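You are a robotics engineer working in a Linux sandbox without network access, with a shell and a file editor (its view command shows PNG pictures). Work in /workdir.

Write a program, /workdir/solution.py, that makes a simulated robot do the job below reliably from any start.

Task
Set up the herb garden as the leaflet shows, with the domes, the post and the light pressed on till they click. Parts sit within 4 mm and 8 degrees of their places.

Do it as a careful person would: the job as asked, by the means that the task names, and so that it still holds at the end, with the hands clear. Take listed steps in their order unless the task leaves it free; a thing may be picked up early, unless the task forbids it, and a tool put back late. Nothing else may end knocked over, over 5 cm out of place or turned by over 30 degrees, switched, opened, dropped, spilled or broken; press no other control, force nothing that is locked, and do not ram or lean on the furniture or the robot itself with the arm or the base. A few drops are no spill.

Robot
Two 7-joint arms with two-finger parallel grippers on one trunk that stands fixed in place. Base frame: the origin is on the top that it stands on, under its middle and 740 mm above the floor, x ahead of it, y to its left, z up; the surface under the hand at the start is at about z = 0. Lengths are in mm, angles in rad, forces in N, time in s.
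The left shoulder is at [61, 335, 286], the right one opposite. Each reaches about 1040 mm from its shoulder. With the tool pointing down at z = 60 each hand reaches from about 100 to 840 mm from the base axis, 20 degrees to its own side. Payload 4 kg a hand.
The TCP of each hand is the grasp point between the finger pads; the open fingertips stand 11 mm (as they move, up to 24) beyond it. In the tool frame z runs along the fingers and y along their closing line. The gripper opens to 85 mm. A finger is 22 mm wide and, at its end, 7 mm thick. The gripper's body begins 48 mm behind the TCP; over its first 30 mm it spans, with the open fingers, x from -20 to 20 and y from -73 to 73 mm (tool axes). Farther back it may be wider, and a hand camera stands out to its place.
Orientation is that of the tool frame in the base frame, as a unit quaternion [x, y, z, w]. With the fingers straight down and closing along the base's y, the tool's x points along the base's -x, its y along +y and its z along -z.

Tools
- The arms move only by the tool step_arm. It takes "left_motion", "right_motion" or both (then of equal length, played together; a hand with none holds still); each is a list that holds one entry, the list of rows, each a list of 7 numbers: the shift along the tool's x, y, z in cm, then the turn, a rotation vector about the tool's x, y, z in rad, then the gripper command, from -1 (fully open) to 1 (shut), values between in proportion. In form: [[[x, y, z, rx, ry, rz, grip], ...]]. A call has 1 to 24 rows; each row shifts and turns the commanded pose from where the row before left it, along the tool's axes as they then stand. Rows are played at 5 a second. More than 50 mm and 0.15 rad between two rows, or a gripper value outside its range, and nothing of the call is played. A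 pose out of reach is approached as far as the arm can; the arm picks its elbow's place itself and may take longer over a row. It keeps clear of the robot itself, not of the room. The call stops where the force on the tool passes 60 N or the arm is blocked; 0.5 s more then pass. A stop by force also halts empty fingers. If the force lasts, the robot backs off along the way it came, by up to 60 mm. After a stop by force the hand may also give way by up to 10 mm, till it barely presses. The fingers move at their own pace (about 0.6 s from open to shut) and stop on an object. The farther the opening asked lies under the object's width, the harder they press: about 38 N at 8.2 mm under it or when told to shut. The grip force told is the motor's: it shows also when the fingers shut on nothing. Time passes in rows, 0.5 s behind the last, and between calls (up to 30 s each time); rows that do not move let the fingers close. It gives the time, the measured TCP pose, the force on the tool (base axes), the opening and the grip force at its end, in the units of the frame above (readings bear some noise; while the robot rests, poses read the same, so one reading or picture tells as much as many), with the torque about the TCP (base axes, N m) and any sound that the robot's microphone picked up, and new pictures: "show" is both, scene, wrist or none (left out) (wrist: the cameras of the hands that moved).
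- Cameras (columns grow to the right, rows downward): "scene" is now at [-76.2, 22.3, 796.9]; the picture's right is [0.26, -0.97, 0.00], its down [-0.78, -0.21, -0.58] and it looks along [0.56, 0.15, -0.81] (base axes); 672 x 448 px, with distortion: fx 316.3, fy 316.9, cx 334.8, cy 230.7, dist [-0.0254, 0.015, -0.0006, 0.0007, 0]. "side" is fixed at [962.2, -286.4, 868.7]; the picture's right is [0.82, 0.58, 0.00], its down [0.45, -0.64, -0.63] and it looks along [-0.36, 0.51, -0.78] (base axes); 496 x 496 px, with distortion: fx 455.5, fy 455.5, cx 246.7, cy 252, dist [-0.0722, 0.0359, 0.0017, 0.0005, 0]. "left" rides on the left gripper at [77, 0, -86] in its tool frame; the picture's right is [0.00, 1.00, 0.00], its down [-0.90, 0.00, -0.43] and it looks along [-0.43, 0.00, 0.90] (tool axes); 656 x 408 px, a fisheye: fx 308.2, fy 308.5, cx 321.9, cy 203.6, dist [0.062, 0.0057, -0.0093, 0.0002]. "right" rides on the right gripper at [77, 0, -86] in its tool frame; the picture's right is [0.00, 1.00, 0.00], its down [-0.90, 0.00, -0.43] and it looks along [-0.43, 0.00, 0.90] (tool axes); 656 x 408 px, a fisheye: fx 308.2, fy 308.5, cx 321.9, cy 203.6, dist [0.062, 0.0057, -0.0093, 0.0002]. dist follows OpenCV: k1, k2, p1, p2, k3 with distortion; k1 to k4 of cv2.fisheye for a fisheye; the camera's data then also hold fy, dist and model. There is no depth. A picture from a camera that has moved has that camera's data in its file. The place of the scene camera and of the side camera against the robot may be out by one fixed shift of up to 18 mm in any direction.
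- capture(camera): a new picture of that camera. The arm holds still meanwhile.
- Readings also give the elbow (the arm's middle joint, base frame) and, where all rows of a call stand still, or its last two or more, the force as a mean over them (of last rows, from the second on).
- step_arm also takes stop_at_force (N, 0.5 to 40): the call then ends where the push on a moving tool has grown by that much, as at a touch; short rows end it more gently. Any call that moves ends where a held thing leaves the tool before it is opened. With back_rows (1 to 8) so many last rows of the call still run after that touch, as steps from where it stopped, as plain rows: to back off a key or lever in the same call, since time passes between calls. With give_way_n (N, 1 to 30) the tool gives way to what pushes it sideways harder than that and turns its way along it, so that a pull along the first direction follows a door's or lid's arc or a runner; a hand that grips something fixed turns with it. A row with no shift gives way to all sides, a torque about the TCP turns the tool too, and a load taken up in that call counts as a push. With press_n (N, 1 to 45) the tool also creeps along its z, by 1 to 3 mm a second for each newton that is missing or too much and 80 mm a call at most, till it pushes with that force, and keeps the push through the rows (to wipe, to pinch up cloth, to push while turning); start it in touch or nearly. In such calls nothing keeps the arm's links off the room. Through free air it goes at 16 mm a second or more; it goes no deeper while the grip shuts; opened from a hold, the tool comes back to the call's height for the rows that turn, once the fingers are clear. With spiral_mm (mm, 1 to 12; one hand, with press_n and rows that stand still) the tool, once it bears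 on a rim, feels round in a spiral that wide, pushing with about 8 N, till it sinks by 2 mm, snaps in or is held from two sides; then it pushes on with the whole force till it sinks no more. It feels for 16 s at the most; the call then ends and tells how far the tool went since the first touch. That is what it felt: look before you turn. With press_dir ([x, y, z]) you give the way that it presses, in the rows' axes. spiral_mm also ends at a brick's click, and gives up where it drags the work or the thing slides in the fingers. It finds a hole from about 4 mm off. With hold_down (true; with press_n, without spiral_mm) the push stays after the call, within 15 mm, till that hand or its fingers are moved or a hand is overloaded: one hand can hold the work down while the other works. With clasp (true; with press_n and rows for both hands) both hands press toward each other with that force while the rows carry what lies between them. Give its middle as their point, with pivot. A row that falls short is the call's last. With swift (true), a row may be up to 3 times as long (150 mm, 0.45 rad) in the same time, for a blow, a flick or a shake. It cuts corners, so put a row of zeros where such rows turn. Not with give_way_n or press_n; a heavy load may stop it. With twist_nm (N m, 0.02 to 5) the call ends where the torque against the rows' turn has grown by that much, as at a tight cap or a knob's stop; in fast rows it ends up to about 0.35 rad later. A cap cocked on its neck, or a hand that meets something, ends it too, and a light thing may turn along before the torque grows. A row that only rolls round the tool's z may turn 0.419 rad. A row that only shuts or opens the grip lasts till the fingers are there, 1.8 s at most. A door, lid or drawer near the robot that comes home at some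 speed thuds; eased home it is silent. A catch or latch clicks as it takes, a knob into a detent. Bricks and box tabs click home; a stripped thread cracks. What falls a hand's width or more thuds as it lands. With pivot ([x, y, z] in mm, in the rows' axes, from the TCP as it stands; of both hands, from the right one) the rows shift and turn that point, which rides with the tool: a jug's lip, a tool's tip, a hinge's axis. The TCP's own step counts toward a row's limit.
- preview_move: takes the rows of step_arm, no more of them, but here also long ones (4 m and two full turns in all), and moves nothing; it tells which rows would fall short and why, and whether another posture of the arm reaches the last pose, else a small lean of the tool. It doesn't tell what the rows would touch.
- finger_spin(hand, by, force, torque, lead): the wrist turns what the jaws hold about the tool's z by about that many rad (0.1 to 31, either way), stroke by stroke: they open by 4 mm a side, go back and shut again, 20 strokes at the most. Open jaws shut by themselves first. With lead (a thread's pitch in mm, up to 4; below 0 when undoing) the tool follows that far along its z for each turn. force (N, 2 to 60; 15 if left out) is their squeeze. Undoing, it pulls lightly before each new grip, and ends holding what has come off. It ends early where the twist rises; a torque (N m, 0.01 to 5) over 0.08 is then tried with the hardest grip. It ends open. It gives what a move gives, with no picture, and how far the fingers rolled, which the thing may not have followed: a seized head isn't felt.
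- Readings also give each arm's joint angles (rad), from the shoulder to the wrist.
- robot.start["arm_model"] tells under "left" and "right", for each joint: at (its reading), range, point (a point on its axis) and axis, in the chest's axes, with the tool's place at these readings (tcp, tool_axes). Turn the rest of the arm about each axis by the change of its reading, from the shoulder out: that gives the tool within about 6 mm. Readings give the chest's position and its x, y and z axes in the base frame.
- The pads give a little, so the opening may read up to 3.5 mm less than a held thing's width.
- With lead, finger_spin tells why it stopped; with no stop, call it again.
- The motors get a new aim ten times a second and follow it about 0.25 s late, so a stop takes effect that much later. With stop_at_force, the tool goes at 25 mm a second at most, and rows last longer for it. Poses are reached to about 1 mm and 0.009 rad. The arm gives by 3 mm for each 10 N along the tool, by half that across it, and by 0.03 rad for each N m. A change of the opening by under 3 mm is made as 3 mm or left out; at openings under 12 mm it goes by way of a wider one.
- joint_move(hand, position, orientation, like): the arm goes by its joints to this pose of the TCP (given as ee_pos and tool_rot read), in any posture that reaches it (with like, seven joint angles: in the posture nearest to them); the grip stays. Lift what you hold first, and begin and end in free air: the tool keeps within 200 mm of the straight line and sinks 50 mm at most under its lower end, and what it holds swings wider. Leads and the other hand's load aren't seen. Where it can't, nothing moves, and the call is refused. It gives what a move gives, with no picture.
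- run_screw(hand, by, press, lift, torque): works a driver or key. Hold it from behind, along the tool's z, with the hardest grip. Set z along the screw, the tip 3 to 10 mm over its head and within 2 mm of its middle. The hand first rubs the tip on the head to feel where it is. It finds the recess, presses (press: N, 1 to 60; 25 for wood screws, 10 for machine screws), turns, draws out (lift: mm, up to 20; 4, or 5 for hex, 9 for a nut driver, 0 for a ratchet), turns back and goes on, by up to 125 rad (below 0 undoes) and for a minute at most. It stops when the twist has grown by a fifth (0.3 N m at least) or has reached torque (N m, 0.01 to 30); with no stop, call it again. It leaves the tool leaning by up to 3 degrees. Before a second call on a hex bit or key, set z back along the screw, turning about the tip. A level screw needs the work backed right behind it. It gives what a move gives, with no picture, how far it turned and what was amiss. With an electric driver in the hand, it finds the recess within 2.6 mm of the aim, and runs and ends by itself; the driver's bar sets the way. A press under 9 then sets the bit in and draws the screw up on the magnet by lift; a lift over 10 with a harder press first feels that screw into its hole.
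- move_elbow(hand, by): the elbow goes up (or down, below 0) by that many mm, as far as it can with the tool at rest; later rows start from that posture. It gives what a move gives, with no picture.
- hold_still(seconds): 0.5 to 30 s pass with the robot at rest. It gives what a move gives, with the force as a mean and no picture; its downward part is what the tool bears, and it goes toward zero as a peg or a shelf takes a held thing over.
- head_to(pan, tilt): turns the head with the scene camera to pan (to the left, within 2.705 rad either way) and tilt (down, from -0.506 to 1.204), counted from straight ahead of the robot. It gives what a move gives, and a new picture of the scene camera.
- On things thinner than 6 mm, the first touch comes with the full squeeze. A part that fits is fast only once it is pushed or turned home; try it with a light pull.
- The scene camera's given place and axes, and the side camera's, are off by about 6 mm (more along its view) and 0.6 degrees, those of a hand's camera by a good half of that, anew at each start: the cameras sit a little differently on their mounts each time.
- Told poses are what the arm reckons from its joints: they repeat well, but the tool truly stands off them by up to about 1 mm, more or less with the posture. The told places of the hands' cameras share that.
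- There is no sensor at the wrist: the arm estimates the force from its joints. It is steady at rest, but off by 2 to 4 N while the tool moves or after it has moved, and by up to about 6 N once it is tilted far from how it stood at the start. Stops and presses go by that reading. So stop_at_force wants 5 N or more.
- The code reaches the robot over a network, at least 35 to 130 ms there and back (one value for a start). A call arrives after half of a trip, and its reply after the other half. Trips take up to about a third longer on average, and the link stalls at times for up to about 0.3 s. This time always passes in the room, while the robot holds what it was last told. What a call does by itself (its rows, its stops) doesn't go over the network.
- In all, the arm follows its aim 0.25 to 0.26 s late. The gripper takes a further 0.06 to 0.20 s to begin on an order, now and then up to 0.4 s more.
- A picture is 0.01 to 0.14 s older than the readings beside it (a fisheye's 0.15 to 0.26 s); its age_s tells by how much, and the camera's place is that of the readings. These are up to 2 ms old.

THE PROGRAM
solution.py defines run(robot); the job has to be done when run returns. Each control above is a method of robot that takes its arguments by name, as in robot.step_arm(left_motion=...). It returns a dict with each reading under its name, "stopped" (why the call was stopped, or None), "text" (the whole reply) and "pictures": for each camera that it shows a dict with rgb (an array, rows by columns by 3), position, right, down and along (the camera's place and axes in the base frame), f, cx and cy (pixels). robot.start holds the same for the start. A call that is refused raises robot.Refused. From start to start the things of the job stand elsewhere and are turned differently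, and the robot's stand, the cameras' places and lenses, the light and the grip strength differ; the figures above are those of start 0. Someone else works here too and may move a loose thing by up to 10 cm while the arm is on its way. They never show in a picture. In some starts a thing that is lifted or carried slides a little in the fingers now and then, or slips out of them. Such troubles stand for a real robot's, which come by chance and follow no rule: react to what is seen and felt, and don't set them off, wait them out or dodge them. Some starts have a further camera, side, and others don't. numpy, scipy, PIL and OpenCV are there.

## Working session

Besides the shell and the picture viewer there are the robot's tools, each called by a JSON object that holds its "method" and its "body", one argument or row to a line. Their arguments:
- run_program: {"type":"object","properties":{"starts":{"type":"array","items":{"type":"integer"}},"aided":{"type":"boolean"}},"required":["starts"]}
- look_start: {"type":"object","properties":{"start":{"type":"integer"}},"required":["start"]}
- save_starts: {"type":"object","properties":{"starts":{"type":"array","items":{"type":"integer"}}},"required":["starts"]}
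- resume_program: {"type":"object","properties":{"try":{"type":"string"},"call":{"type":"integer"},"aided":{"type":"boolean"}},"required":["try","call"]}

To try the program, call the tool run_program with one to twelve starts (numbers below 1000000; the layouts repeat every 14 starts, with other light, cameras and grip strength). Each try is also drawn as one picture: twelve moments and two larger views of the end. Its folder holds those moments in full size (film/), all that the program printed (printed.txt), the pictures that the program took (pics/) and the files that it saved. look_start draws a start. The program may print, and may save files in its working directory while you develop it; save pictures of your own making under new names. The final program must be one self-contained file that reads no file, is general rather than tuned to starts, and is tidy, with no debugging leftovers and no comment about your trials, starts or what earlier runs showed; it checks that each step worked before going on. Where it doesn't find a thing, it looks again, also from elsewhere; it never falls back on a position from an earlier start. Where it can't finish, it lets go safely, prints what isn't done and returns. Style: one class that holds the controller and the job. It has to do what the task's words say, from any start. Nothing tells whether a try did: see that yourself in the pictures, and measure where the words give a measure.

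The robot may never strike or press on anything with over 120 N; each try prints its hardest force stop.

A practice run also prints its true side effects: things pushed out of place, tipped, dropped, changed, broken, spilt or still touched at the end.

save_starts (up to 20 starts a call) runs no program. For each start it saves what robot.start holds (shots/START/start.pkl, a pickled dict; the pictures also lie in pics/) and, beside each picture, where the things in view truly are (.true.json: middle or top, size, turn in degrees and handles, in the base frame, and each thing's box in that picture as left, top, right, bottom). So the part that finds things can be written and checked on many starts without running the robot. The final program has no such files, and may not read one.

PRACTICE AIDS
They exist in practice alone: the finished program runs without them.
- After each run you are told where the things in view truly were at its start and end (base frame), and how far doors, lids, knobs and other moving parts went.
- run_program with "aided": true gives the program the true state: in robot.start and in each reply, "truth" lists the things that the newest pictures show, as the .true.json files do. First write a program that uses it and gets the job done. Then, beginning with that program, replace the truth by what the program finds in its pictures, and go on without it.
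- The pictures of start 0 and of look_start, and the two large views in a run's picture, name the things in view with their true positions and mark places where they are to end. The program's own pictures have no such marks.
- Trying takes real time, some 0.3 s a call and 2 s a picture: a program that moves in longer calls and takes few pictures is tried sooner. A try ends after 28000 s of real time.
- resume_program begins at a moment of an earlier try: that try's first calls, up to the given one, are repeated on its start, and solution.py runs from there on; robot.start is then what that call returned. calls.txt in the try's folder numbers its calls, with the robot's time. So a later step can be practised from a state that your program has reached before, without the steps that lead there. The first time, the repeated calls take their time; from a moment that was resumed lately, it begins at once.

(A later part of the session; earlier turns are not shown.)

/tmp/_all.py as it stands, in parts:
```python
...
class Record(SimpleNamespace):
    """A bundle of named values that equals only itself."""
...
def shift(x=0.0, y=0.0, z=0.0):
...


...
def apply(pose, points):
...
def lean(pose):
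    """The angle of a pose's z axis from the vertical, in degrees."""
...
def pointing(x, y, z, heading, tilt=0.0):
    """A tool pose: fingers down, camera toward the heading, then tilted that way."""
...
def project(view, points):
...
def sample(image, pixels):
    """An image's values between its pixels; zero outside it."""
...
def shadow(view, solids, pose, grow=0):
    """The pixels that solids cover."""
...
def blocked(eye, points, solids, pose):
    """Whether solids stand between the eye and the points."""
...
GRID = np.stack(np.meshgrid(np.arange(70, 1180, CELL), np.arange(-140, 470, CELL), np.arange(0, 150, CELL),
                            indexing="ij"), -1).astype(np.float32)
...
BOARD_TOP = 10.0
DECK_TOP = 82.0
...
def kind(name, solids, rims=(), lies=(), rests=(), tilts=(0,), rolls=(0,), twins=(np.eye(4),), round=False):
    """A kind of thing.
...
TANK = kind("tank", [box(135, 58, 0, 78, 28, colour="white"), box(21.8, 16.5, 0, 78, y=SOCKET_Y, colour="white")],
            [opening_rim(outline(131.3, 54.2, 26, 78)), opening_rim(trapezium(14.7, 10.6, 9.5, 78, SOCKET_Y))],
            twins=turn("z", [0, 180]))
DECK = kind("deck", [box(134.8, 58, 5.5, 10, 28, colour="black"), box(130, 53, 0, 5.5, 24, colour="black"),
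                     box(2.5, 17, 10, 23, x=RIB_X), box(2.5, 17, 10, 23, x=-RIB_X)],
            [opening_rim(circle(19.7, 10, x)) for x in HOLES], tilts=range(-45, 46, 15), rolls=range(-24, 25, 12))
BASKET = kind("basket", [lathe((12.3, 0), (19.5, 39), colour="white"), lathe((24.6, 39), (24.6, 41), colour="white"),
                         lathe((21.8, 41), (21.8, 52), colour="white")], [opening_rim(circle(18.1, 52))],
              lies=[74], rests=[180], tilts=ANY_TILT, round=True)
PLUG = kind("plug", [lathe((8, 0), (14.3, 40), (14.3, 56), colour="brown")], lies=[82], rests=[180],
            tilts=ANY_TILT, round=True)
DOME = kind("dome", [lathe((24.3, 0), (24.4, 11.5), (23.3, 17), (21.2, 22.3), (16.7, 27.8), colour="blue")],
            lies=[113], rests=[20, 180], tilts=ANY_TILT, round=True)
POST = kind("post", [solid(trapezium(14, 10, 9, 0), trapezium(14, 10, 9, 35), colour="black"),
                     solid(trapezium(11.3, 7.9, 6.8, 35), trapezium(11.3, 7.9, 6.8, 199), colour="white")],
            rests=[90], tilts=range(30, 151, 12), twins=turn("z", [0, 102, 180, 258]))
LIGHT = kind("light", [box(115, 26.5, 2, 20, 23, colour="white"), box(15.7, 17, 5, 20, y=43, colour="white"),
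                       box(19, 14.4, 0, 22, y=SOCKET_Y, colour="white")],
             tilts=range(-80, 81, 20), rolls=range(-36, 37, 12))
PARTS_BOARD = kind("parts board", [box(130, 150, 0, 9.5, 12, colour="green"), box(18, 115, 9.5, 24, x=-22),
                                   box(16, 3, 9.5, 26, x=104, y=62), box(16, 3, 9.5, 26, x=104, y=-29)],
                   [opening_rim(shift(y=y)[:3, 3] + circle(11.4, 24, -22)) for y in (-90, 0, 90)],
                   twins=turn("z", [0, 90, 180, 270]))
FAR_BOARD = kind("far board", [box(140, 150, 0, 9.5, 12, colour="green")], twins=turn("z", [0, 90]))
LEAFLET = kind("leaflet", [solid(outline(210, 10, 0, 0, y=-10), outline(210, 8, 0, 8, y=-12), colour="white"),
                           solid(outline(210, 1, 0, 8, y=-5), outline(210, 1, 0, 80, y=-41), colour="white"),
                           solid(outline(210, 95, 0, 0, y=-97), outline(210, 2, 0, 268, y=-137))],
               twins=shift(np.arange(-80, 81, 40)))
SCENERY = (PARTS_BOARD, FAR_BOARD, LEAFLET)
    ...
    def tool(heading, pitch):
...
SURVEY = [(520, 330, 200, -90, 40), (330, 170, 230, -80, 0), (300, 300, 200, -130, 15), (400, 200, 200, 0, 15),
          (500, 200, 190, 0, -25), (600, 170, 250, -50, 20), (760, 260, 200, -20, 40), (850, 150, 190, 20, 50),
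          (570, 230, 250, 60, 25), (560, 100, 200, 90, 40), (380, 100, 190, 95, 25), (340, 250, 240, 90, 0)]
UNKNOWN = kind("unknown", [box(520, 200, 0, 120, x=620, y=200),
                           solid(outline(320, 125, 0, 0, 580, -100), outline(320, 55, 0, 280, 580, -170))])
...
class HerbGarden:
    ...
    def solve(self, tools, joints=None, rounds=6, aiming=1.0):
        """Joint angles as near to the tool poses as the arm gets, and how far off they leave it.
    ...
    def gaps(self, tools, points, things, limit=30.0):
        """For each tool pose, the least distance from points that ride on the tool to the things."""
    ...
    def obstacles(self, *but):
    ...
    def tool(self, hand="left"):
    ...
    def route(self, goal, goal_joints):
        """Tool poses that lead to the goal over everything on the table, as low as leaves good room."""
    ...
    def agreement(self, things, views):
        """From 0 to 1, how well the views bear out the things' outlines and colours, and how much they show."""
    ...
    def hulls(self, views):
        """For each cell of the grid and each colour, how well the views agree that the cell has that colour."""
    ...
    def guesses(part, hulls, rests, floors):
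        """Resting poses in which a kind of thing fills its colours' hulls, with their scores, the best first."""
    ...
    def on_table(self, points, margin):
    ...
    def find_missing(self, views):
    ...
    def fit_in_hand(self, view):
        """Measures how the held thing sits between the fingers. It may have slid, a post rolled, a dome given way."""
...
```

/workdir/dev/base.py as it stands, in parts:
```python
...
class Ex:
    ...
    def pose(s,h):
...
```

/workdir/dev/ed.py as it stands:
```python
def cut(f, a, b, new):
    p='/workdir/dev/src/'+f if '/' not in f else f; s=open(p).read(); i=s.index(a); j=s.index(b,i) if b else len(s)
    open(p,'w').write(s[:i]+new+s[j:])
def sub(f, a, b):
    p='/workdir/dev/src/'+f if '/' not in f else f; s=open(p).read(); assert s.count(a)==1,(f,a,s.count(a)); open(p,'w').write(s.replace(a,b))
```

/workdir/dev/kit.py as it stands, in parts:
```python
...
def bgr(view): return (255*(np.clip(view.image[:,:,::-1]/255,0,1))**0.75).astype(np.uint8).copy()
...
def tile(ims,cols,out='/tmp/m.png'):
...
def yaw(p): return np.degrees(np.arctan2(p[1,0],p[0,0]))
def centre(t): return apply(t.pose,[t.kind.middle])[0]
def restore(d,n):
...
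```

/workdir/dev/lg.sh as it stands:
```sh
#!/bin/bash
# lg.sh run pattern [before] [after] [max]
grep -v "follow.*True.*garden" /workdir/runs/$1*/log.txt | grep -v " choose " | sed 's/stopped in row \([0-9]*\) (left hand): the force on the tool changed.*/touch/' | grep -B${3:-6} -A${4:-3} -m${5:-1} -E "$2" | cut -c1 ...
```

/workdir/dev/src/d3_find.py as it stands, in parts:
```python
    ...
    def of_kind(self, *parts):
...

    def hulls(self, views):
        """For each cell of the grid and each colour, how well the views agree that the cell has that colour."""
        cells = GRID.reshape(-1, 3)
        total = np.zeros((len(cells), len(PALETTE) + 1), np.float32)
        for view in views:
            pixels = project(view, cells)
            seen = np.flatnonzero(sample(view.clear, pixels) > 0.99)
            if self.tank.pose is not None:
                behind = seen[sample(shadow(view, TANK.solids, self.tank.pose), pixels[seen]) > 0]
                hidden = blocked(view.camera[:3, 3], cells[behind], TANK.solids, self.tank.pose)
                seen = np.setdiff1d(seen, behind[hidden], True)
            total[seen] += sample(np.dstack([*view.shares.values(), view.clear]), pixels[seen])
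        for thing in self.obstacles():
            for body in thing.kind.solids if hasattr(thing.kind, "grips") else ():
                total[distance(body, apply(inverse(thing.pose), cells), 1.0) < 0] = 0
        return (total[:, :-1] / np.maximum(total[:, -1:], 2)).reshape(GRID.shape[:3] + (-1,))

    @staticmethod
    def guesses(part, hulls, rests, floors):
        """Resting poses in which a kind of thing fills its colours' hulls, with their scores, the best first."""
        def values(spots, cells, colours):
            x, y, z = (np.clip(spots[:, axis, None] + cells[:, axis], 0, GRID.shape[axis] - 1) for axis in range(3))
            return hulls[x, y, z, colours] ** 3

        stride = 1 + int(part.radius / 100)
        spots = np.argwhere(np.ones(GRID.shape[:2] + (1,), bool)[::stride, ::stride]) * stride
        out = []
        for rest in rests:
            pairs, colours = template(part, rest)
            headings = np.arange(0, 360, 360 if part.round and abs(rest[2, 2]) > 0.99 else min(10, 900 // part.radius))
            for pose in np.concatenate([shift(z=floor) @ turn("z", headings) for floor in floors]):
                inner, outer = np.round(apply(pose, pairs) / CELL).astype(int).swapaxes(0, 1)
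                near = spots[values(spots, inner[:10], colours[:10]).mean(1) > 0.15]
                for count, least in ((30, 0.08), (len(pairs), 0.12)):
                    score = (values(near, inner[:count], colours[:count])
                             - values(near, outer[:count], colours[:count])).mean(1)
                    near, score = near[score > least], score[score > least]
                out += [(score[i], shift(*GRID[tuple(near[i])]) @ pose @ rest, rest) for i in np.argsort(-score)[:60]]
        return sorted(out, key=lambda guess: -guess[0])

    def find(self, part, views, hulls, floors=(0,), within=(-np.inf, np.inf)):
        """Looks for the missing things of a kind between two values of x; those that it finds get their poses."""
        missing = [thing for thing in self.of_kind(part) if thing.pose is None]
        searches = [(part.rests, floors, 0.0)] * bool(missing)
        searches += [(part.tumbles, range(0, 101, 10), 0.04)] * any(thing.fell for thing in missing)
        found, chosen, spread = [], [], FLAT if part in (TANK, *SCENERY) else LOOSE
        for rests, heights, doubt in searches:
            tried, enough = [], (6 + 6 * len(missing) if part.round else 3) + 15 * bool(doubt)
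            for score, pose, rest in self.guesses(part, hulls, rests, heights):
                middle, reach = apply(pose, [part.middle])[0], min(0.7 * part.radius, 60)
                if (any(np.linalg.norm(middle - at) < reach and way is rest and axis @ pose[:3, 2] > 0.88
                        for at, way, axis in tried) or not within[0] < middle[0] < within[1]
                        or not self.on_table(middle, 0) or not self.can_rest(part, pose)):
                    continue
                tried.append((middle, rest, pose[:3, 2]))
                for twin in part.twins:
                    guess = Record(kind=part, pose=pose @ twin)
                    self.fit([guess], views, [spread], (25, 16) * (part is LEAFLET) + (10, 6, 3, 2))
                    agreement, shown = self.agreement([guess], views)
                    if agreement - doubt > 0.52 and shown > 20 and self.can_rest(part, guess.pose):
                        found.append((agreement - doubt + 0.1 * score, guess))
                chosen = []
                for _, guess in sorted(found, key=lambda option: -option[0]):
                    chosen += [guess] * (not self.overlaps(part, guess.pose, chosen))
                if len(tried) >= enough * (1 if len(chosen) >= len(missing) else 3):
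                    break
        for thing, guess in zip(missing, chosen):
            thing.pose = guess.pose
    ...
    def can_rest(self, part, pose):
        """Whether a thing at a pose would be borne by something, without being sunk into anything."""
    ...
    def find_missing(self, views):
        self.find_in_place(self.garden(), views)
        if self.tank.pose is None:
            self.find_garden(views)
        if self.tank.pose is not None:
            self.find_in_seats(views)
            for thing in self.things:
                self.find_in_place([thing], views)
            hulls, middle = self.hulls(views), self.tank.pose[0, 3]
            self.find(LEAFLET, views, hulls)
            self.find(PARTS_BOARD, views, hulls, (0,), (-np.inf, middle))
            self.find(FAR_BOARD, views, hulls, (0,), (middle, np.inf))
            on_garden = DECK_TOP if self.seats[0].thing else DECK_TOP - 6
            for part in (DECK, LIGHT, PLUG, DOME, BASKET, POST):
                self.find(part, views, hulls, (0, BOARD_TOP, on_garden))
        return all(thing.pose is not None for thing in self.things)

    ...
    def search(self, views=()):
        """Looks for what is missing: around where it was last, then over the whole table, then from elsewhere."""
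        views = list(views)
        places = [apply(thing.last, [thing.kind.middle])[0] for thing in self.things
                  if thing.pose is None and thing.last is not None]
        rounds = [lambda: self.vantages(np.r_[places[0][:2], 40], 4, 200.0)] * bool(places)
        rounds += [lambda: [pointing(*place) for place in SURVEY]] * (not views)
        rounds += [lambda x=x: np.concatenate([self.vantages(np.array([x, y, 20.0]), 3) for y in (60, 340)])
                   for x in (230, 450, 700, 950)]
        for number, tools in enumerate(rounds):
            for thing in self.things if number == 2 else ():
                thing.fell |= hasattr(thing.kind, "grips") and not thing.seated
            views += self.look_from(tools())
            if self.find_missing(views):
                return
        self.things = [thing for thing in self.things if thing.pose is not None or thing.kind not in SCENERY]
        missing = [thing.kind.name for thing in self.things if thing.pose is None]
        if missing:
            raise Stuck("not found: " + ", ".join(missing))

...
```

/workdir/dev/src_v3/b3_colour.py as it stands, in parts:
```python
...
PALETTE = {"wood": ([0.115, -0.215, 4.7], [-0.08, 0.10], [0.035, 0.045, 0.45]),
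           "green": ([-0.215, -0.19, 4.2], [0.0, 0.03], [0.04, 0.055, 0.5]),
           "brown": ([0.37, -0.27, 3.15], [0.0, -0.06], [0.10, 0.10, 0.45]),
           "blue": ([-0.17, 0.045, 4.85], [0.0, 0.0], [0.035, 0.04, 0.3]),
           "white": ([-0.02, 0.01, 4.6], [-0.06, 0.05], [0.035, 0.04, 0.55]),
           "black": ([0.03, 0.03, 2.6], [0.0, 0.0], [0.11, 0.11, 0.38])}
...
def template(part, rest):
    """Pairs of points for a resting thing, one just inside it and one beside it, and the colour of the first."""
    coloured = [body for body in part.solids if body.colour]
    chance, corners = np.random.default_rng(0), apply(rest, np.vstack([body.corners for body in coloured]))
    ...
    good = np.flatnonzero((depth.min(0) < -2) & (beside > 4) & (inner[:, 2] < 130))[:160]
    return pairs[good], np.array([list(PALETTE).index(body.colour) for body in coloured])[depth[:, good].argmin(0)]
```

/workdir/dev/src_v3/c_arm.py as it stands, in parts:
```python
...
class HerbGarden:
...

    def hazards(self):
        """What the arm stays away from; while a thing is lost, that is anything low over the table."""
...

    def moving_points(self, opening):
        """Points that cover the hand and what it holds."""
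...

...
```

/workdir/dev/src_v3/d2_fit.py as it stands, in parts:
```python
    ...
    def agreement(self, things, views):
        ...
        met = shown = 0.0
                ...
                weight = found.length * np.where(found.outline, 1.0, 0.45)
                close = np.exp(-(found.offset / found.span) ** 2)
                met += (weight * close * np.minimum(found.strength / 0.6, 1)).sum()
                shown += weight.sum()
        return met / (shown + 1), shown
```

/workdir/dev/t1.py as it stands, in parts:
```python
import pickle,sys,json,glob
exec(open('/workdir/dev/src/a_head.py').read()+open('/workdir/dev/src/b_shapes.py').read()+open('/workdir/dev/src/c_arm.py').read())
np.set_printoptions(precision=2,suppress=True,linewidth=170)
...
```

```bash
cd /workdir; dev/lg.sh 026_start45 "Setback" 8 6; echo; dev/lg.sh 026_start4/ "Setback: (stopped|moved)" 5 4 2;  dev/lg.sh 026_start46 "Setback: (stopped|moved)" 3 3 2; grep -A30 "didn't stay" runs/026_start4/log.txt | cut -c1-170 | head -60
```

```text
 320.6      {'stop_at_force': 7} off [-0.2  1.1 12.7] F [1.4 0.2 0.5] w 28.4   
 325.8   follow v53 True agree 0.58->0.82/13 moved [ 0.4 -0.1 -2. ] 0.4 plug at [491.4 214.6  71.4] tilt 0.4 yaw -13.5 | err [-1.   1.8 -2.6] true tilt 0 yaw 121
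 325.8 FETCH plug at [320.  333.6  38. ] tilt 0.0 yaw 22.0 | err [ 0.6 -0.3 -0. ] true tilt 0 yaw 8 grip at [ 5.9 -1.6 65.7] lean 20 head 7 w 29.0
 331.8   follow v54 True agree 0.88->0.90/32 moved [ 0.7  0.6 -0. ] 0.0 plug at [320.8 334.2  38. ] tilt 0.0 yaw 22.0 | err [ 1.3  0.3 -0. ] true tilt 0 yaw 8
 334.9   follow v55 True agree 0.89->0.88/38 moved [ 0.3  0.1 -0.1] 0.0 plug at [321.1 334.3  37.9] tilt 0.0 yaw 22.0 | err [ 1.6  0.5 -0.1] true tilt 0 yaw 8
 343.1   in hand v56 agree 0.89/27 w 28.4 [-0.3 -0.   0.2] [-0.  -0.5  0. ] plug at [321.  334.2  83.2] tilt 0.3 yaw 22.3 | err [0.6 0.4 0.2] true tilt 0 yaw 8
 343.1 INSERT plug 5 lean 20 head 16
 344.9      {} off [-225.5  104.4   83. ] F [1.8 1.7 0.1] w 24.0  stopped in row 4 (left hand): the held thing left the tool; the commanded pose is now the  
Setback: stopped in row 4 (left hand): the held thing left the tool; the commanded pose is now the measured one
 371.0   follow v60 False agree 0.35->0.35/10 moved [0. 0. 0.] 0.0 plug at [663.4 217.5  74. ] tilt 0.0 yaw -13.5 | err [171.    4.7  -0. ] true tilt 0 yaw 121
 371.0   follow v60 False agree 0.32->0.32/15 moved [0. 0. 0.] 0.0 plug at [577.5 215.3  74. ] tilt 0.0 yaw 46.5 | err [85.1  2.5 -0. ] true tilt 0 yaw 121
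 371.0 find_missing 4 views up to v60 False ['lost']
 457.4   follow v72 False agree 0.34->0.34/71 moved [0. 0. 0.] 0.0 plug at [663.4 217.5  74. ] tilt 0.0 yaw -13.5 | err [171.    4.7  -0. ] true tilt 0 yaw 121
 457.4   follow v72 False agree 0.39->0.39/100 moved [0. 0. 0.] 0.0 plug at [577.5 215.3  74. ] tilt 0.0 yaw 46.5 | err [85.1  2.5 -0. ] true tilt 0 yaw 121
 457.4 find_missing 16 views up to v72 False ['lost']

 494.8    clicked True
 494.8 FETCH dome at [241.9 213.4  23.9] tilt 0.0 yaw 160.0 | err [-0.5 -0.2 -1.1] true tilt 0 yaw 33 grip at [-5.5  1.5 26.4] lean 30 head -35 w 48.0
 499.6   follow v78 False agree 0.23->0.23/40 moved [0. 0. 0.] 0.0 dome at [241.9 213.4  23.9] tilt 0.0 yaw 160.0 | err [  1.5 -77.2  -1.1] true tilt 0 yaw 28
Setback: moved: dome
 522.5   follow v82 False agree 0.27->0.27/12 moved [0. 0. 0.] 0.0 dome at [611.  299.6  99.9] tilt 0.0 yaw -102.8 | err [18.6 84.  -1.1] true tilt 0 yaw -36
 522.5   follow v82 False agree 0.14->0.14/99 moved [0. 0. 0.] 0.0 dome at [241.9 213.4  23.9] tilt 0.0 yaw 160.0 | err [  1.5 -77.2  -1.1] true tilt 0 yaw 28
 522.5 find_missing 4 views up to v82 True ['dome at [240.1 290.7  23.9] tilt 0.0 yaw 160.0 | err [-0.3  0.1 -1.1] true tilt 0 yaw 28']
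Setback: the post didn't stay
 711.2   follow v101 False agree 0.26->0.26/152 moved [0. 0. 0.] 0.0 post at [521.9 233.3 149.5] tilt 0.0 yaw 77.1 | err [-156.4   59.2   83.5] true tilt 54 yaw 68
 711.2 find_missing 4 views up to v101 True ['post at [686.2 171.3  60.4] tilt 53.5 yaw 67.4 | err [ 7.9 -2.8 -5.7] true tilt 54 yaw 68']
 711.2 choose 6.7s cost 20.8 spot
 711.2 FETCH post at [686.2 171.3  60.4] tilt 53.5 yaw 67.4 | err [ 7.9 -2.8 -5.7] true tilt 54 yaw 68 grip at [ -0.  -18.  191.6] lean 16 head -22 w 24
 746.4   follow v102 True agree 0.86->0.86/52 moved [ 0.5 -0.7 -0. ] 0.3 post at [686.9 170.9  60.4] tilt 53.5 yaw 67.1 | err [ 8.6 -3.2 -5.7] true tilt 54 yaw 68
 749.8   follow v103 True agree 0.85->0.86/50 moved [-0.6 -0.1 -0. ] 0.0 post at [686.3 170.9  60.4] tilt 53.5 yaw 67.1 | err [ 8.  -3.3 -5.7] true tilt 54 yaw 68
 756.3   in hand v104 agree 0.83/37 w 21.6 [-5.3 -3.9 -5.6] [-15.1  -0.2  -5.2] post at [682.5 171.6 111.3] tilt 53.2 yaw 76.4 | err [ 4.2 -3.5  2.3] true tilt 54 yaw 68
 756.3 SETDOWN [700.7 120.3   0. ] -166
 764.8   in hand v105 agree 0.53/37 w 21.6 [ 1.2 -1.3 -2.5] [-6.3 15.8  0.9] post at [705.5 146.7 143.8] tilt 16.0 yaw -161.1 | err [ 6.2 30.6 -3.2] true tilt 0 yaw 180
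 767.9   in hand v106 agree 0.39/40 w 21.6 [-0.2 -2.7  0.6] [-14.1  -0.7  -1.5] post at [699.  120.7 107.6] tilt 0.8 yaw -151.1 | err [  7.7  27.6 -11.4] true tilt 16 yaw
 772.5      {'stop_at_force': 5} [701.1 130.2 182.8] F [ 2.4 -1.9  1.9] w 21.6   
 777.1   follow v107 False agree 0.25->0.25/57 moved [0. 0. 0.] 0.0 post at [699.2 119.2  99.5] tilt 0.0 yaw -165.5 | err [ -3.  -29.9  30.5] true tilt 51 yaw 159
Setback: the post didn't stay
 806.9   follow v111 False agree 0.22->0.22/189 moved [0. 0. 0.] 0.0 post at [521.9 233.3 149.5] tilt 0.0 yaw 77.1 | err [-190.4   58.2  141.5] true tilt 91 yaw 159
 806.9 find_missing 4 views up to v111 True ['post at [712.7 175.3   8.2] tilt 90.5 yaw 159.1 | err [0.4 0.2 0.2] true tilt 91 yaw 159']
 806.9 choose 5.9s cost 21.6 spot
 806.9 FETCH post at [712.7 175.3   8.2] tilt 90.5 yaw 159.1 | err [0.4 0.2 0.2] true tilt 91 yaw 159 grip at [  0.   19.2 135. ] lean 1 head -111 w 24
 842.6   follow v112 True agree 0.76->0.75/97 moved [0.1 0.5 0. ] 0.1 post at [712.8 175.8   8.1] tilt 90.5 yaw 159.1 | err [0.5 0.7 0.1] true tilt 91 yaw 159
 846.1   follow v113 True agree 0.68->0.73/96 moved [0.5 0.4 0. ] 0.1 post at [713.2 176.3   8.1] tilt 90.6 yaw 159.1 | err [0.9 1.2 0. ] true tilt 91 yaw 159
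 852.0   in hand v114 agree 0.68/57 w 20.2 [0.4 2.4 0.8] [ 8.5 -0.3  0.1] post at [713.3 176.1  52.2] tilt 90.1 yaw 159.2 | err [ 2.   1.  -0.9] true tilt 91 yaw 159
 852.0 SETDOWN [457.2 105.    0. ] -6
 864.9   in hand v115 agree 0.42/58 w 20.2 [ 0.2 -2.2  0.3] [-7.8  0.1  0.3] post at [457.7 105.  144. ] tilt 0.6 yaw 1.9 | err [ 0.5 -1.2  2. ] true tilt 1 yaw 2
 867.9   in hand v116 agree 0.48/59 w 20.2 [0.  0.1 0.3] [-0.1  0.1 -0.5] post at [457.2 105.1 107.3] tilt 0.4 yaw -5.6 | err [ 0.9 -1.   1.3] true tilt 1 yaw -6
 870.8      {'stop_at_force': 5} [458.9 124.9 137.4] F [ 2.8 -4.   2.5] w 20.2  stopped in row 4 (left hand): the force on the tool changed by as much as was asked; the c
 875.7   follow v117 False agree 0.47->0.47/95 moved [0. 0. 0.] 0.0 post at [457.1 104.6  99.5] tilt 0.0 yaw -5.9 | err [ 0.8 -2.5 -0.5] true tilt 0 yaw -7
Setback: the post didn't stay
 905.9   follow v121 False agree 0.28->0.28/103 moved [0. 0. 0.] 0.0 post at [521.9 233.3 149.5] tilt 0.0 yaw 77.1 | err [ 65.6 126.2  49.5] true tilt 0 yaw -7
 905.9 find_missing 4 views up to v121 True ['post at [848.7 199.   17. ] tilt 91.8 yaw -164.7 | err [392.4  91.9 -83.1] true tilt 0 yaw -7']
 905.9 choose 0.0s cost -1.0 
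 905.9 NUDGE post at [848.7 199.   17. ] tilt 91.8 yaw -164.7 | err [392.4  91.9 -83.1] true tilt 0 yaw -7
Setback: no grip reaches the post
 961.9   follow v125 False agree 0.15->0.15/67 moved [0. 0. 0.] 0.0 post at [521.9 233.3 149.5] tilt 0.0 yaw 77.1 | err [ 65.6 126.2  49.5] true tilt 0 yaw -7
 961.9 find_missing 4 views up to v125 False ['lost']
1052.1   follow v137 False agree 0.25->0.25/455 moved [0. 0. 0.] 0.0 post at [521.9 233.3 149.5] tilt 0.0 yaw 77.1 | err [160.6  97.2 123.5] true tilt 82 yaw 56
1052.1 find_missing 16 views up to v137 False ['lost']
1115.9   follow v143 False agree 0.24->0.24/516 moved [0. 0. 0.] 0.0 post at [521.9 233.3 149.5] tilt 0.0 yaw 77.1 | err [160.6  97.2 123.5] true tilt 82 yaw 56
1115.9 find_missing 22 views up to v143 False ['lost']
1182.8   follow v149 False agree 0.24->0.24/712 moved [0. 0. 0.] 0.0 post at [521.9 233.3 149.5] tilt 0.0 yaw 77.1 | err [160.6  97.2 123.5] true tilt 82 yaw 56
1182.8 find_missing 28 views up to v149 False ['lost']
1257.2   follow v155 False agree 0.24->0.24/797 moved [0. 0. 0.] 0.0 post at [521.9 233.3 149.5] tilt 0.0 yaw 77.1 | err [160.6  97.2 123.5] true tilt 82 yaw 56
1257.2 find_missing 34 views up to v155 False ['lost']
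1326.9   follow v161 False agree 0.24->0.24/797 moved [0. 0. 0.] 0.0 post at [521.9 233.3 149.5] tilt 0.0 yaw 77.1 | err [160.6  97.2 123.5] true tilt 82 yaw 56
1326.9 find_missing 40 views up to v161 False ['lost']
Stopping: not found: post
Not done: post, lightgrep: /workdir/runs/026_start4/*/log.txt: No such file or directory
```

```bash
cd /workdir; cat > /tmp/b7.py <<'E'
exec(open('/workdir/dev/kit.py').read())
np.set_printoptions(precision=0)
for d,n in (('026_start43',74),('026_start42',81),('026_start4',94),('025_start9',78)):
    g,v,r=restore('runs/'+d,n); g.fit_in_hand(v)
    g2,_,_=restore('runs/'+d,n+1); goal=g2.tool()
    j,m=g.solve(goal[None]); P=g.route(goal,j[0]); print(d,len(P))
    pts=apply(g.held.in_hand,POST.skin)
    for T in P[::3]:
        H=T@g.held.in_hand; gs=min((g.gaps(T[None],pts,[u],200.)[0],u.kind.name) for u in g.obstacles())
        print('   tcp',T[:3,3],'foot',H[:3,3],'tilt %.0f'%lean(H),'gap %.0f %s'%gs)
E
python /tmp/b7.py; grep -h "in hand" runs/02[2-6]_*/log.txt | awk '{print}' | python3 -c "
import sys,re
import numpy as np
for l in sys.stdin:
    m=re.findall(r'\[([^\]]*)\]',l); a=np.array(m[0].split(),float); b=np.array(m[1].split(),float)
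    if 'post' not in l and (np.linalg.norm(a)>2.5 or np.linalg.norm(b)>4): print(l[:170].rstrip())
"
```

```text
026_start43 32
   tcp [195. 114. 104.] foot [200. 304.  83.] tilt 89 gap 51 parts board
   tcp [195. 114. 163.] foot [200. 304. 142.] tilt 89 gap 79 trunk
   tcp [195. 114. 237.] foot [200. 304. 216.] tilt 89 gap 79 trunk
   tcp [233. 130. 327.] foot [219. 320. 305.] tilt 89 gap 94 trunk
   tcp [308. 162. 367.] foot [260. 345. 333.] tilt 85 gap 134 trunk
   tcp [393. 199. 367.] foot [310. 359. 300.] tilt 74 gap 185 trunk
   tcp [480. 232. 364.] foot [379. 350. 250.] tilt 57 gap 186 deck
   tcp [549. 266. 367.] foot [456. 329. 211.] tilt 39 gap 115 dome
   tcp [616. 294. 360.] foot [561. 308. 176.] tilt 19 gap 57 dome
   tcp [668. 317. 322.] foot [660. 302. 131.] tilt 3 gap 57 deck
   tcp [677. 321. 257.] foot [680. 303.  65.] tilt 0 gap 48 tank
026_start42 25
   tcp [159. 110. 102.] foot [161. 300.  81.] tilt 88 gap 44 trunk
   tcp [159. 110. 168.] foot [161. 300. 147.] tilt 88 gap 44 trunk
   tcp [171.  94. 245.] foot [156. 284. 225.] tilt 88 gap 46 trunk
   tcp [213.  48. 256.] foot [168. 229. 213.] tilt 81 gap 91 trunk
   tcp [283.   6. 256.] foot [215. 162. 170.] tilt 67 gap 105 leaflet
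   tcp [371. -14. 256.] foot [293. 102. 125.] tilt 50 gap 61 leaflet
   tcp [463.  -7. 256.] foot [396.  58.  89.] tilt 32 gap 66 leaflet
   tcp [547.  22. 250.] foot [509.  40.  64.] tilt 14 gap 39 deck
   tcp [607.  60. 236.] foot [605.  45.  45.] tilt 0 gap 41 deck
026_start4 29
   tcp [171. 117. 101.] foot [188. 307.  82.] tilt 89 gap 50 parts board
   tcp [170. 117. 158.] foot [191. 305. 125.] tilt 84 gap 72 trunk
   tcp [178. 112. 233.] foot [202. 292. 174.] tilt 76 gap 85 trunk
   tcp [231.  78. 297.] foot [252. 235. 189.] tilt 60 gap 152 trunk
   tcp [307.  45. 316.] foot [327. 175. 177.] tilt 47 gap 141 parts board
   tcp [392.  27. 316.] foot [409. 133. 158.] tilt 37 gap 117 deck
   tcp [484.  27. 316.] foot [503. 106. 143.] tilt 28 gap 54 deck
   tcp [575.  53. 316.] foot [599. 102. 132.] tilt 18 gap 24 dome
   tcp [652. 111. 311.] foot [681. 124. 123.] tilt 9 gap 53 deck
   tcp [686. 167. 257.] foot [704. 157.  66.] tilt 2 gap 50 deck
025_start9 27
   tcp [163. 105. 103.] foot [162. 294.  85.] tilt 89 gap 45 trunk
   tcp [163. 105. 173.] foot [162. 294. 156.] tilt 89 gap 45 trunk
   tcp [199. 106. 242.] foot [187. 295. 230.] tilt 91 gap 68 trunk
   tcp [251. 107. 255.] foot [224. 294. 235.] tilt 88 gap 103 trunk
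   tcp [306. 109. 255.] foot [258. 285. 202.] tilt 77 gap 138 trunk
   tcp [360. 110. 255.] foot [290. 256. 154.] tilt 61 gap 116 parts board
   tcp [409. 112. 255.] foot [333. 207. 108.] tilt 42 gap 81 parts board
   tcp [451. 113. 254.] foot [394. 154.  77.] tilt 23 gap 61 parts board
   tcp [486. 114. 248.] foot [464. 114.  59.] tilt 7 gap 61 deck
 372.8   in hand v64 agree 0.75/33 w 46.0 [-2.1  0.4  3. ] [-1.9 -2.1 -0.2] dome at [212.3 201.2  65.7] tilt 2.7 yaw 161.1 | err [-2.4  3.  -2.4] true tilt 0 yaw 179
 327.4   in hand v51 agree 0.53/44 w 48.3 [ 0.4  0.  -0.3] [ 0.3  9.1 -1. ] basket at [190.6 349.9  79.7] tilt 8.9 yaw 168.9 | err [ 4.   0.2 -1.3] true tilt 1 yaw 127
 335.5   in hand v52 agree 0.60/46 w 48.3 [-1.4  0.2  1.9] [-2.9 -4.   1.8] basket at [566.7 166.6 130.1] tilt 5.4 yaw 31.3 | err [ 2.1  1.9 -0.9] true tilt 9 yaw -12
 578.8   in hand v91 agree 0.66/29 w 44.5 [-1.6  0.  -2.1] [ 0.1 15.3 -0.2] dome at [270.2 349.2  70.4] tilt 15.2 yaw 160.3 | err [ 1.7 -0.5  0.4] true tilt 1 yaw -176
 584.2   in hand v92 agree 0.64/30 w 44.5 [ 3.8  0.  -1.7] [-0.1  0.4  0.1] dome at [563.6 155.7 139.3] tilt 0.5 yaw 74.7 | err [ 0.1 -5.  -0.7] true tilt 15 yaw 100
 621.6   in hand v93 agree 0.88/24 w 47.7 [-5.8 -0.   2. ] [ 0.3  3.6 -0.2] dome at [566.3 156.3 142.8] tilt 3.7 yaw -75.3 | err [ 0.8 -0.4 -0.2] true tilt 2 yaw -50
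 158.8   in hand v23 agree 0.76/87 w 52.5 [-0.9 -0.4  3.3] [0.6 0.4 1.1] light at [1030.9  165.    61.5] tilt 5.0 yaw 7.3 | err [ 0.5 -1.3 -1.5] true tilt 5 yaw 7
 358.3   in hand v58 agree 0.89/26 w 28.8 [-8.2 -0.1  1.7] [ 0.6 10.2  0.3] plug at [221.9 364.4  73.6] tilt 10.2 yaw 57.1 | err [-0.5 -1.8  1.5] true tilt 2 yaw -167
 503.7   in hand v82 agree 0.72/30 w 45.1 [0.5 0.1 0.7] [-0.  10.1 -0.1] dome at [541.6 172.2 138.3] tilt 10.1 yaw 97.2 | err [ 2.3  1.4 -1.7] true tilt 1 yaw -42
 606.3   in hand v96 agree 0.77/33 w 45.6 [-1.8  0.2  2.7] [-0.5  6.3  0. ] dome at [214.8 127.8  66.2] tilt 6.4 yaw 160.1 | err [-1.6  1.1 -2.9] true tilt 1 yaw -177
 108.8   in hand v14 agree 0.87/136 w 4.8 [-2.7 -0.1 -0.2] [ 0.3 -0.3 -0. ] deck at [732.1 195.1  67.2] tilt 0.5 yaw 86.0 | err [ 0.6 -0.1  0.2] true tilt 0 yaw -94
 205.4   in hand v29 agree 0.73/24 w 38.5 [-4.  -0.1  5.6] [0.9 8.2 0.5] light at [992.1 155.   52.3] tilt 8.4 yaw -85.8 | err [-1.4  0.4  4.2] true tilt 21 yaw -87
 158.6   in hand v23 agree 0.21/109 w 55.9 [ 1.8 -0.   4.8] [-3.4  0.5  0.9] light at [1039.   213.3   62.3] tilt 8.0 yaw 153.1 | err [14.9 10.4 13.2] true tilt 19 yaw 14
 163.5   in hand v24 agree 0.82/109 w 54.7 [ 3.6 -0.8  3.8] [ -6.5 -12.6   2.1] light at [837.5 237.9  48.8] tilt 13.3 yaw 113.4 | err [ 0.4 -0.1 -0.2] true tilt 14 yaw 1
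 462.1   in hand v74 agree 0.63/40 w 45.1 [8.5 0.  5.2] [ 0.4  0.3 -0.1] dome at [571.2 123.3 134.8] tilt 0.5 yaw 32.4 | err [0.8 0.7 0.8] true tilt 0 yaw 154
```

```bash
cd /workdir; grep -A3 "didn't stay" runs/026_start{42,46,50}/log.txt | grep find_missing | cut -c1-100; cat > dev/t20.py <<'E'
exec(open('/workdir/dev/kit.py').read())
np.set_printoptions(precision=0)
# trace the search for lost things: run first last kind
d=glob.glob('runs/'+sys.argv[1])[0]; ns=list(range(int(sys.argv[2]),int(sys.argv[3])+1))
g,_,r=restore(d,ns[-1]); V=[restore(d,n)[1] for n in ns]; T=sum([restore(d,n)[2]['truth'] for n in ns],[])
print({(u['name'],tuple(u['centre']),u['tilt'],u['yaw']) for u in T if sys.argv[4] in u['name']})
for t in g.things:
    if t.pose is None and 'far' in sys.argv: t.last=shift(60,50,0)@t.last
    if t.pose is None and 'calm' in sys.argv: t.fell=False
f0=g.fit
def fit(things,views,*a,**k):
    t=things[0]; b=centre(t); lb=lean(t.pose); y=yaw(t.pose); f0(things,views,*a,**k)
    if t.kind.name==sys.argv[4] and g.agreement(things,views)[0]>float(sys.argv[5]): print(b,'%.0f %.0f'%(lb,y),'->',centre(t),'%.0f %.0f'%(lean(t.pose),yaw(t.pose)),'%.2f/%.0f'%g.agreement(things,views))
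g.fit=fit
miss=[t for t in g.things if t.pose is None]; t0=time.time()
print(g.find_missing(V),[(centre(t),round(lean(t.pose))) for t in miss if t.pose is not None],'%.0fs'%(time.time()-t0))
E
(python dev/t20.py 026_start42 85 88 post .42 calm; python dev/t20.py 026_start4 118 121 post .42 calm) > /tmp/o1.txt & python dev/t20.py 026_start46 94 97 post .42 calm far; python dev/t20.py 026_start50 83 86 post .42 calm far; wait; cat /tmp/o1.txt
```

```text
runs/026_start42/log.txt- 578.2 find_missing 4 views up to v88 True ['post at [ 831.5 -130.2    9.3]
runs/026_start46/log.txt- 631.2 find_missing 4 views up to v97 False ['lost']
runs/026_start50/log.txt- 518.4 find_missing 4 views up to v86 False ['lost']
{('lamp post', (483.0, 305.0, 100.0), 0, 177.0)}
[490.  10.  19.] 90 -96 -> [493.   4.  18.] 94 -87 0.46/98
[490.  10.  19.] 90 84 -> [493.  14.  16.] 93 100 0.43/106
[840. 230.  19.] 90 -40 -> [834. 238.  20.] 87 -45 0.61/43
[840. 230.  19.] 90 140 -> [831. 239.  17.] 89 138 0.68/44
[840. 230.  19.] 90 140 -> [835. 235.  17.] 86 134 0.54/40
[840. 230.  19.] 90 140 -> [836. 233.  18.] 90 142 0.62/57
[850. 240.  19.] 90 144 -> [845. 244.  17.] 86 150 0.55/38
[850. 240.  19.] 90 -36 -> [844. 243.  18.] 90 -38 0.57/53
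[850. 240.  19.] 90 -36 -> [842. 244.  17.] 86 -30 0.53/36
[470.  10.  19.] 90 96 -> [470.   4.  18.] 85 95 0.44/106
[920. 330.  19.] 90 -40 -> [915. 335.  18.] 87 -44 0.42/32
[920. 330.  19.] 90 140 -> [916. 332.  17.] 90 141 0.46/39
False [] 8s
{('lamp post', (654.0, 263.0, 100.0), 0, 12.0)}
[610.  50.  91.] 90 -84 -> [613.  52.  91.] 85 -103 0.44/112
[610.  50.  91.] 90 -84 -> [610.  57.  91.] 87 -87 0.49/119
[690.  60.  91.] 90 92 -> [689.  62.  91.] 90 92 0.46/125
[690.  60.  91.] 90 92 -> [687.  60.  92.] 90 92 0.45/133
False [] 5s
{('lamp post', (601.0, 29.0, 100.0), 0, 7.0)}
[760. -30.  19.] 90 -88 -> [761. -39.  15.] 90 -98 0.57/108
[760. -30.  19.] 90 92 -> [759. -33.  17.] 99 85 0.46/113
[760. -30.  19.] 90 92 -> [759. -36.  16.] 90 74 0.47/147
[ 830. -130.    9.] 90 -168 -> [ 832. -130.    9.] 89 -164 0.70/29
[ 830. -130.    9.] 90 12 -> [ 831. -130.    9.] 88 7 0.69/24
[ 830. -130.    9.] 90 12 -> [ 828. -132.    9.] 90 16 0.68/24
[ 830. -130.    9.] 90 12 -> [ 834. -131.    9.] 88 29 0.64/26
[ 832. -130.    9.] 89 -164 -> [ 831. -130.    9.] 89 -164 0.69/29
True [(array([ 831., -130.,    9.]), 89)] 5s
{('lamp post', (456.0, 107.0, 100.0), 0, -7.0)}
[457. 105. 100.] 0 -6 -> [457. 108. 101.] 0 -7 0.62/252
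[457. 108. 100.] 0 -7 -> [457. 108. 100.] 0 -7 0.62/251
True [(array([457., 108., 100.]), 0)] 2s
```

```bash
cd /workdir; cat > /tmp/e1.py <<'E'
exec(open('/workdir/dev/ed.py').read())
sub('b3_colour.py','''    return pairs[good], np.array([list(PALETTE).index(body.colour) for body in coloured])[depth[:, good].argmin(0)]
''','''    return pairs[good], np.array([list(PALETTE).index(body.colour) for body in coloured])[depth[:, good].argmin(0)]
''')
sub('d3_find.py','''            pairs, colours = template(part, rest)
''','''            pairs, colours = template(part, rest)
            dark = colours == colours.max()
''')
sub('d3_find.py','''                near = spots[values(spots, inner[:10], colours[:10]).mean(1) > 0.15]
                for count, least in ((30, 0.08), (len(pairs), 0.12)):
                    score = (values(near, inner[:count], colours[:count])
                             - values(near, outer[:count], colours[:count])).mean(1)
                    near, score = near[score > least], score[score > least]
''','''                near = spots[values(spots, inner[dark][:10], colours[dark][:10]).mean(1) > 0.15]
                for some, least in ((np.flatnonzero(dark)[:30], 0.08), (slice(None), 0.12)):
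                    gain = values(near, inner[some], colours[some]) - values(near, outer[some], colours[some])
                    score = (gain.mean(1) + gain[:, dark[some]].mean(1)) / 2
                    near, score = near[score > least], score[score > least]
''')
sub('d3_find.py','''(6 + 6 * len(missing) if part.round else 3)''','''(6 + 6 * len(missing) if part.round or part is POST else 3)''')
sub('d3_find.py','''if agreement - doubt > 0.52 and shown > 20 and self.can_rest(part, guess.pose):''','''if agreement - doubt > 0.52 and shown > 0.6 * part.radius and self.can_rest(part, guess.pose):''')
sub('d2_fit.py','''                met += (weight * close * np.minimum(found.strength / 0.6, 1)).sum()
''','''                met += (weight * close * np.minimum(found.strength / full, 1)).sum()
''')
sub('d2_fit.py','''                close = np.exp(-(found.offset / found.span) ** 2)
''','''                close = np.exp(-(found.offset / found.span) ** 2)
                full = 0.42 if thing.kind is POST and lean(thing.pose) < 30 else 0.6  # upright, it mirrors the table
''')
E
python /tmp/e1.py; (python dev/t20.py 026_start42 85 88 post .5 calm far; python dev/t20.py 026_start4 118 121 post .5 calm far) > /tmp/o1.txt & python dev/t20.py 026_start46 94 97 post .5 calm far; python dev/t20.py 026_start50 83 86 post .5 calm far; wait; cat /tmp/o1.txt
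```

```text
{('lamp post', (483.0, 305.0, 100.0), 0, 177.0)}
False [] 15s
{('lamp post', (654.0, 263.0, 100.0), 0, 12.0)}
False [] 12s
{('lamp post', (601.0, 29.0, 100.0), 0, 7.0)}
False [] 16s
{('lamp post', (456.0, 107.0, 100.0), 0, -7.0)}
False [] 12s
```

```bash
cd /workdir; cat > /tmp/b8.py <<'E'
exec(open('/workdir/dev/kit.py').read())
ims=[]
for d,n0,c in (('026_start46',94,(483,305)),('026_start50',83,(654,263)),('026_start42',85,(601,29))):
    d='runs/'+d; g,_,r=restore(d,n0+3); V=[restore(d,n)[1] for n in range(n0,n0+4)]
    H=g.hulls(V); i,j=int((c[0]-70)/5),int((c[1]+140)/5)
    print(d,'black',H[i-1:i+2,j-1:j+2,:8,5].max((0,1)),'white',H[i-1:i+2,j-1:j+2,8::3,4].max((0,1)))
    for v in V:
        p=project(v,np.array([[c[0],c[1],80.]]))[0].astype(int); x0=np.clip(p[0]-120,0,416); y0=np.clip(p[1]-120,0,168)
        ims+= [bgr(v)[y0:y0+240,x0:x0+240]]
tile(ims,4)
E
python /tmp/b8.py
```

```text
runs/026_start46 black [0.64 0.8  0.63 0.62 0.51 0.47 0.31 0.02] white [0.43 0.43 0.48 0.62 0.68 0.74 0.74 0.76]
runs/026_start50 black [0.64 0.64 0.59 0.55 0.37 0.3  0.27 0.28] white [0.25 0.14 0.2  0.32 0.59 0.6  0.67 0.68]
runs/026_start42 black [0.78 0.73 0.73 0.67 0.42 0.25 0.2  0.03] white [0.52 0.72 0.74 0.75 0.75 0.76 0.79 0.87]
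```

View /tmp/m.png

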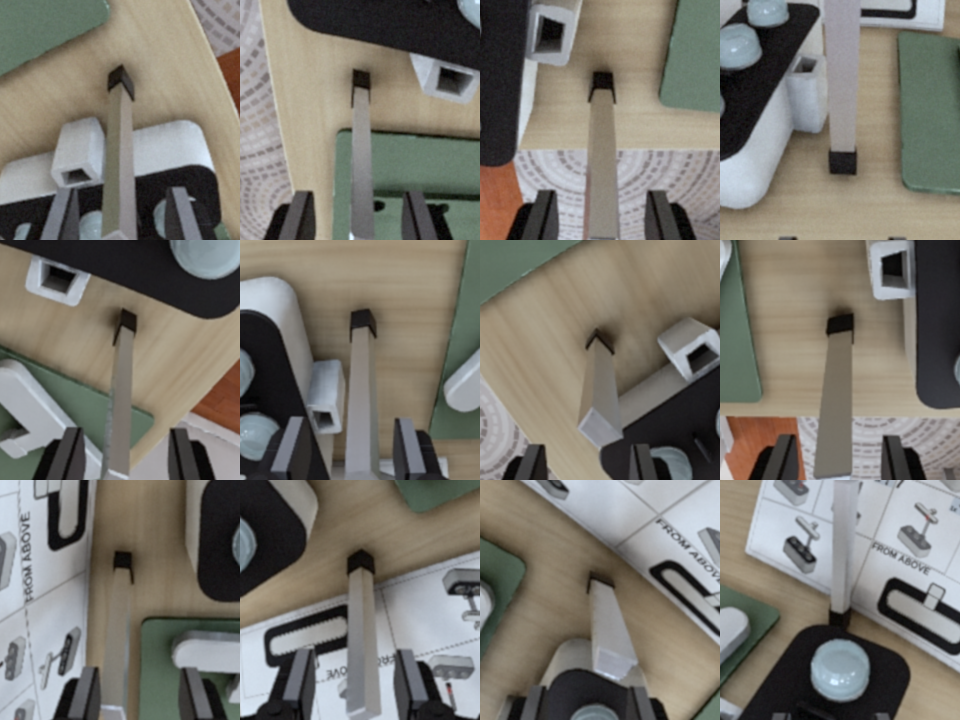

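```bash
cd /workdir; cat > /tmp/e1.py <<'E'
exec(open('/workdir/dev/ed.py').read())
sub('d3_find.py','''return hulls[x, y, z, colours] ** 3''','''return hulls[x, y, z, colours] ** (2 if part is POST else 3)''')
sub('d3_find.py','''stride = 1 + int(part.radius / 100)''','''stride = 1 + int(part.radius / 110)''')
cut('c_arm.py','    def hazards(self)','    def moving_points','''    def skyline(self):
        """By how much the things stand, or last stood, higher than loose parts do."""
        known = [(thing.last if thing.pose is None else thing.pose, thing.kind) for thing in self.things
                 if thing is not self.held and thing.kind not in SCENERY and (thing.pose is not None or not thing.fell)]
        return max([0] + [apply(pose, part.corners)[:, 2].max() - 120 for pose, part in known if pose is not None])

    def hazards(self):
        """What the arm stays away from; while a thing is lost, that is all the room where it could be."""
        lost = any(thing.pose is None for thing in self.things)
        return self.obstacles() + [Record(kind=UNKNOWN, pose=shift(z=self.skyline()))] * lost

''')
sub('d3_find.py','''[lambda: [pointing(*place) for place in SURVEY]] * (not views)''','''[lambda: [shift(z=self.skyline()) @ pointing(*place) for place in SURVEY]] * (not views)''')
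E
python /tmp/e1.py; (python dev/t20.py 026_start42 85 88 post .5 calm far; python dev/t20.py 026_start4 118 121 post .5 calm far) > /tmp/o1.txt & python dev/t20.py 026_start46 94 97 post .5 calm far; python dev/t20.py 026_start50 83 86 post .5 calm far; wait; cat /tmp/o1.txt
```

```text
{('lamp post', (483.0, 305.0, 100.0), 0, 177.0)}
False [] 14s
{('lamp post', (654.0, 263.0, 100.0), 0, 12.0)}
False [] 13s
{('lamp post', (601.0, 29.0, 100.0), 0, 7.0)}
False [] 15s
{('lamp post', (456.0, 107.0, 100.0), 0, -7.0)}
False [] 12s
```

```bash
cd /workdir; cat > /tmp/b8.py <<'E'
exec(open('/workdir/dev/kit.py').read())
for d,n0,c in (('026_start46',94,(483,305)),('026_start50',83,(654,263))):
    d='runs/'+d; g,_,r=restore(d,n0+3); V=[restore(d,n)[1] for n in range(n0,n0+4)]
    H=g.hulls(V); G=g.guesses(POST,H,POST.rests,(0,10,82))
    print(len(G),[(round(s,2),p[:3,3].round(),round(lean(p))) for s,p,r in G if g.can_rest(POST,p) and g.on_table(apply(p,[POST.middle])[0],0)][:5])
    print([(i,round(s,2),p[:3,3].round(),round(lean(p))) for i,(s,p,r) in enumerate(G) if np.linalg.norm(p[:2,3]-c)<15 and lean(p)<5][:5])
    pairs,col=template(POST,POST.rests[0]); print((col==5).sum(),len(col))
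E
python /tmp/b8.py
```

```text
12212 [(np.float32(0.44), array([532., 121.,  91.]), 90), (np.float32(0.42), array([532., 126.,  91.]), 90), (np.float32(0.42), array([537., 126.,  91.]), 90), (np.float32(0.42), array([526., 127.,  91.]), 90), (np.float32(0.42), array([366.,  -0.,  19.]), 90)]
[]
53 160
6775 [(np.float32(0.46), array([601.,  78.,  91.]), 90), (np.float32(0.46), array([601.,  73.,  91.]), 90), (np.float32(0.46), array([604.,  77.,  91.]), 90), (np.float32(0.44), array([604.,  82.,  91.]), 90), (np.float32(0.43), array([570., 304.,  91.]), 90)]
[]
53 160
```

```bash
cd /workdir; cat > /tmp/e1.py <<'E'
exec(open('/workdir/dev/ed.py').read())
cut('d3_find.py','    def hulls(self','    @staticmethod\n    def guesses','''    def hulls(self, views):
        """For each cell of the grid and each colour, how well the views agree that the cell has that colour.

        Pixels that a known thing accounts for count for little.
        """
        cells = GRID.reshape(-1, 3)
        total = np.zeros((len(cells), len(PALETTE) + 1), np.float32)
        for view in views:
            pixels = project(view, cells)
            seen = np.flatnonzero(sample(view.clear, pixels) > 0.99)
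            if self.tank.pose is not None:
                behind = seen[sample(shadow(view, TANK.solids, self.tank.pose), pixels[seen]) > 0]
                hidden = blocked(view.camera[:3, 3], cells[behind], TANK.solids, self.tank.pose)
                seen = np.setdiff1d(seen, behind[hidden], True)
            shares = dict(view.shares)
            for thing in self.obstacles():
                covered = shadow(view, thing.kind.solids, thing.pose) > 0
                for colour in {"white", "black"} if thing.kind is LEAFLET else set(thing.kind.edges.colour) - {""}:
                    shares[colour] = np.where(covered, np.minimum(shares[colour], 0.35), shares[colour])
            total[seen] += sample(np.dstack([*shares.values(), view.clear]), pixels[seen])
        return (total[:, :-1] / np.maximum(total[:, -1:], 2)).reshape(GRID.shape[:3] + (-1,))

''')
cut('d3_find.py','''            hulls, middle = self.hulls(views), self.tank.pose[0, 3]''','''        return all(thing.pose is not None''','''            sides = {PARTS_BOARD.name: (-np.inf, self.tank.pose[0, 3]), FAR_BOARD.name: (self.tank.pose[0, 3], np.inf)}
            floors = (0, BOARD_TOP, DECK_TOP if self.seats[0].thing else DECK_TOP - 6)
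            for parts in ((*SCENERY, DECK), (LIGHT, PLUG, DOME), (BASKET, POST)):
                if any(thing.pose is None for thing in self.of_kind(*parts)):
                    hulls = self.hulls(views)
                    for part in parts:
                        self.find(part, views, hulls, (0,) if part in SCENERY else floors,
                                  sides.get(part.name, (-np.inf, np.inf)))
''')
E
python /tmp/e1.py; (python dev/t20.py 026_start42 85 88 post .5 calm far; python dev/t20.py 026_start4 118 121 post .5 calm far) > /tmp/o1.txt & python dev/t20.py 026_start46 94 97 post .5 calm far; python dev/t20.py 026_start50 83 86 post .5 calm far; wait; cat /tmp/o1.txt
```

```text
{('lamp post', (483.0, 305.0, 100.0), 0, 177.0)}
False [] 8s
{('lamp post', (654.0, 263.0, 100.0), 0, 12.0)}
False [] 8s
{('lamp post', (601.0, 29.0, 100.0), 0, 7.0)}
[595.  30.  99.] 0 48 -> [597.  28. 100.] 0 65 0.54/207
[595.  30.  99.] 0 150 -> [600.  26. 100.] 1 153 0.60/198
[600.  26. 100.] 1 153 -> [600.  26. 100.] 1 154 0.61/199
[600.  24. 100.] 0 154 -> [600.  25. 100.] 0 158 0.60/197
True [(array([600.,  25., 100.]), 0)] 7s
{('lamp post', (456.0, 107.0, 100.0), 0, -7.0)}
False [] 7s
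```

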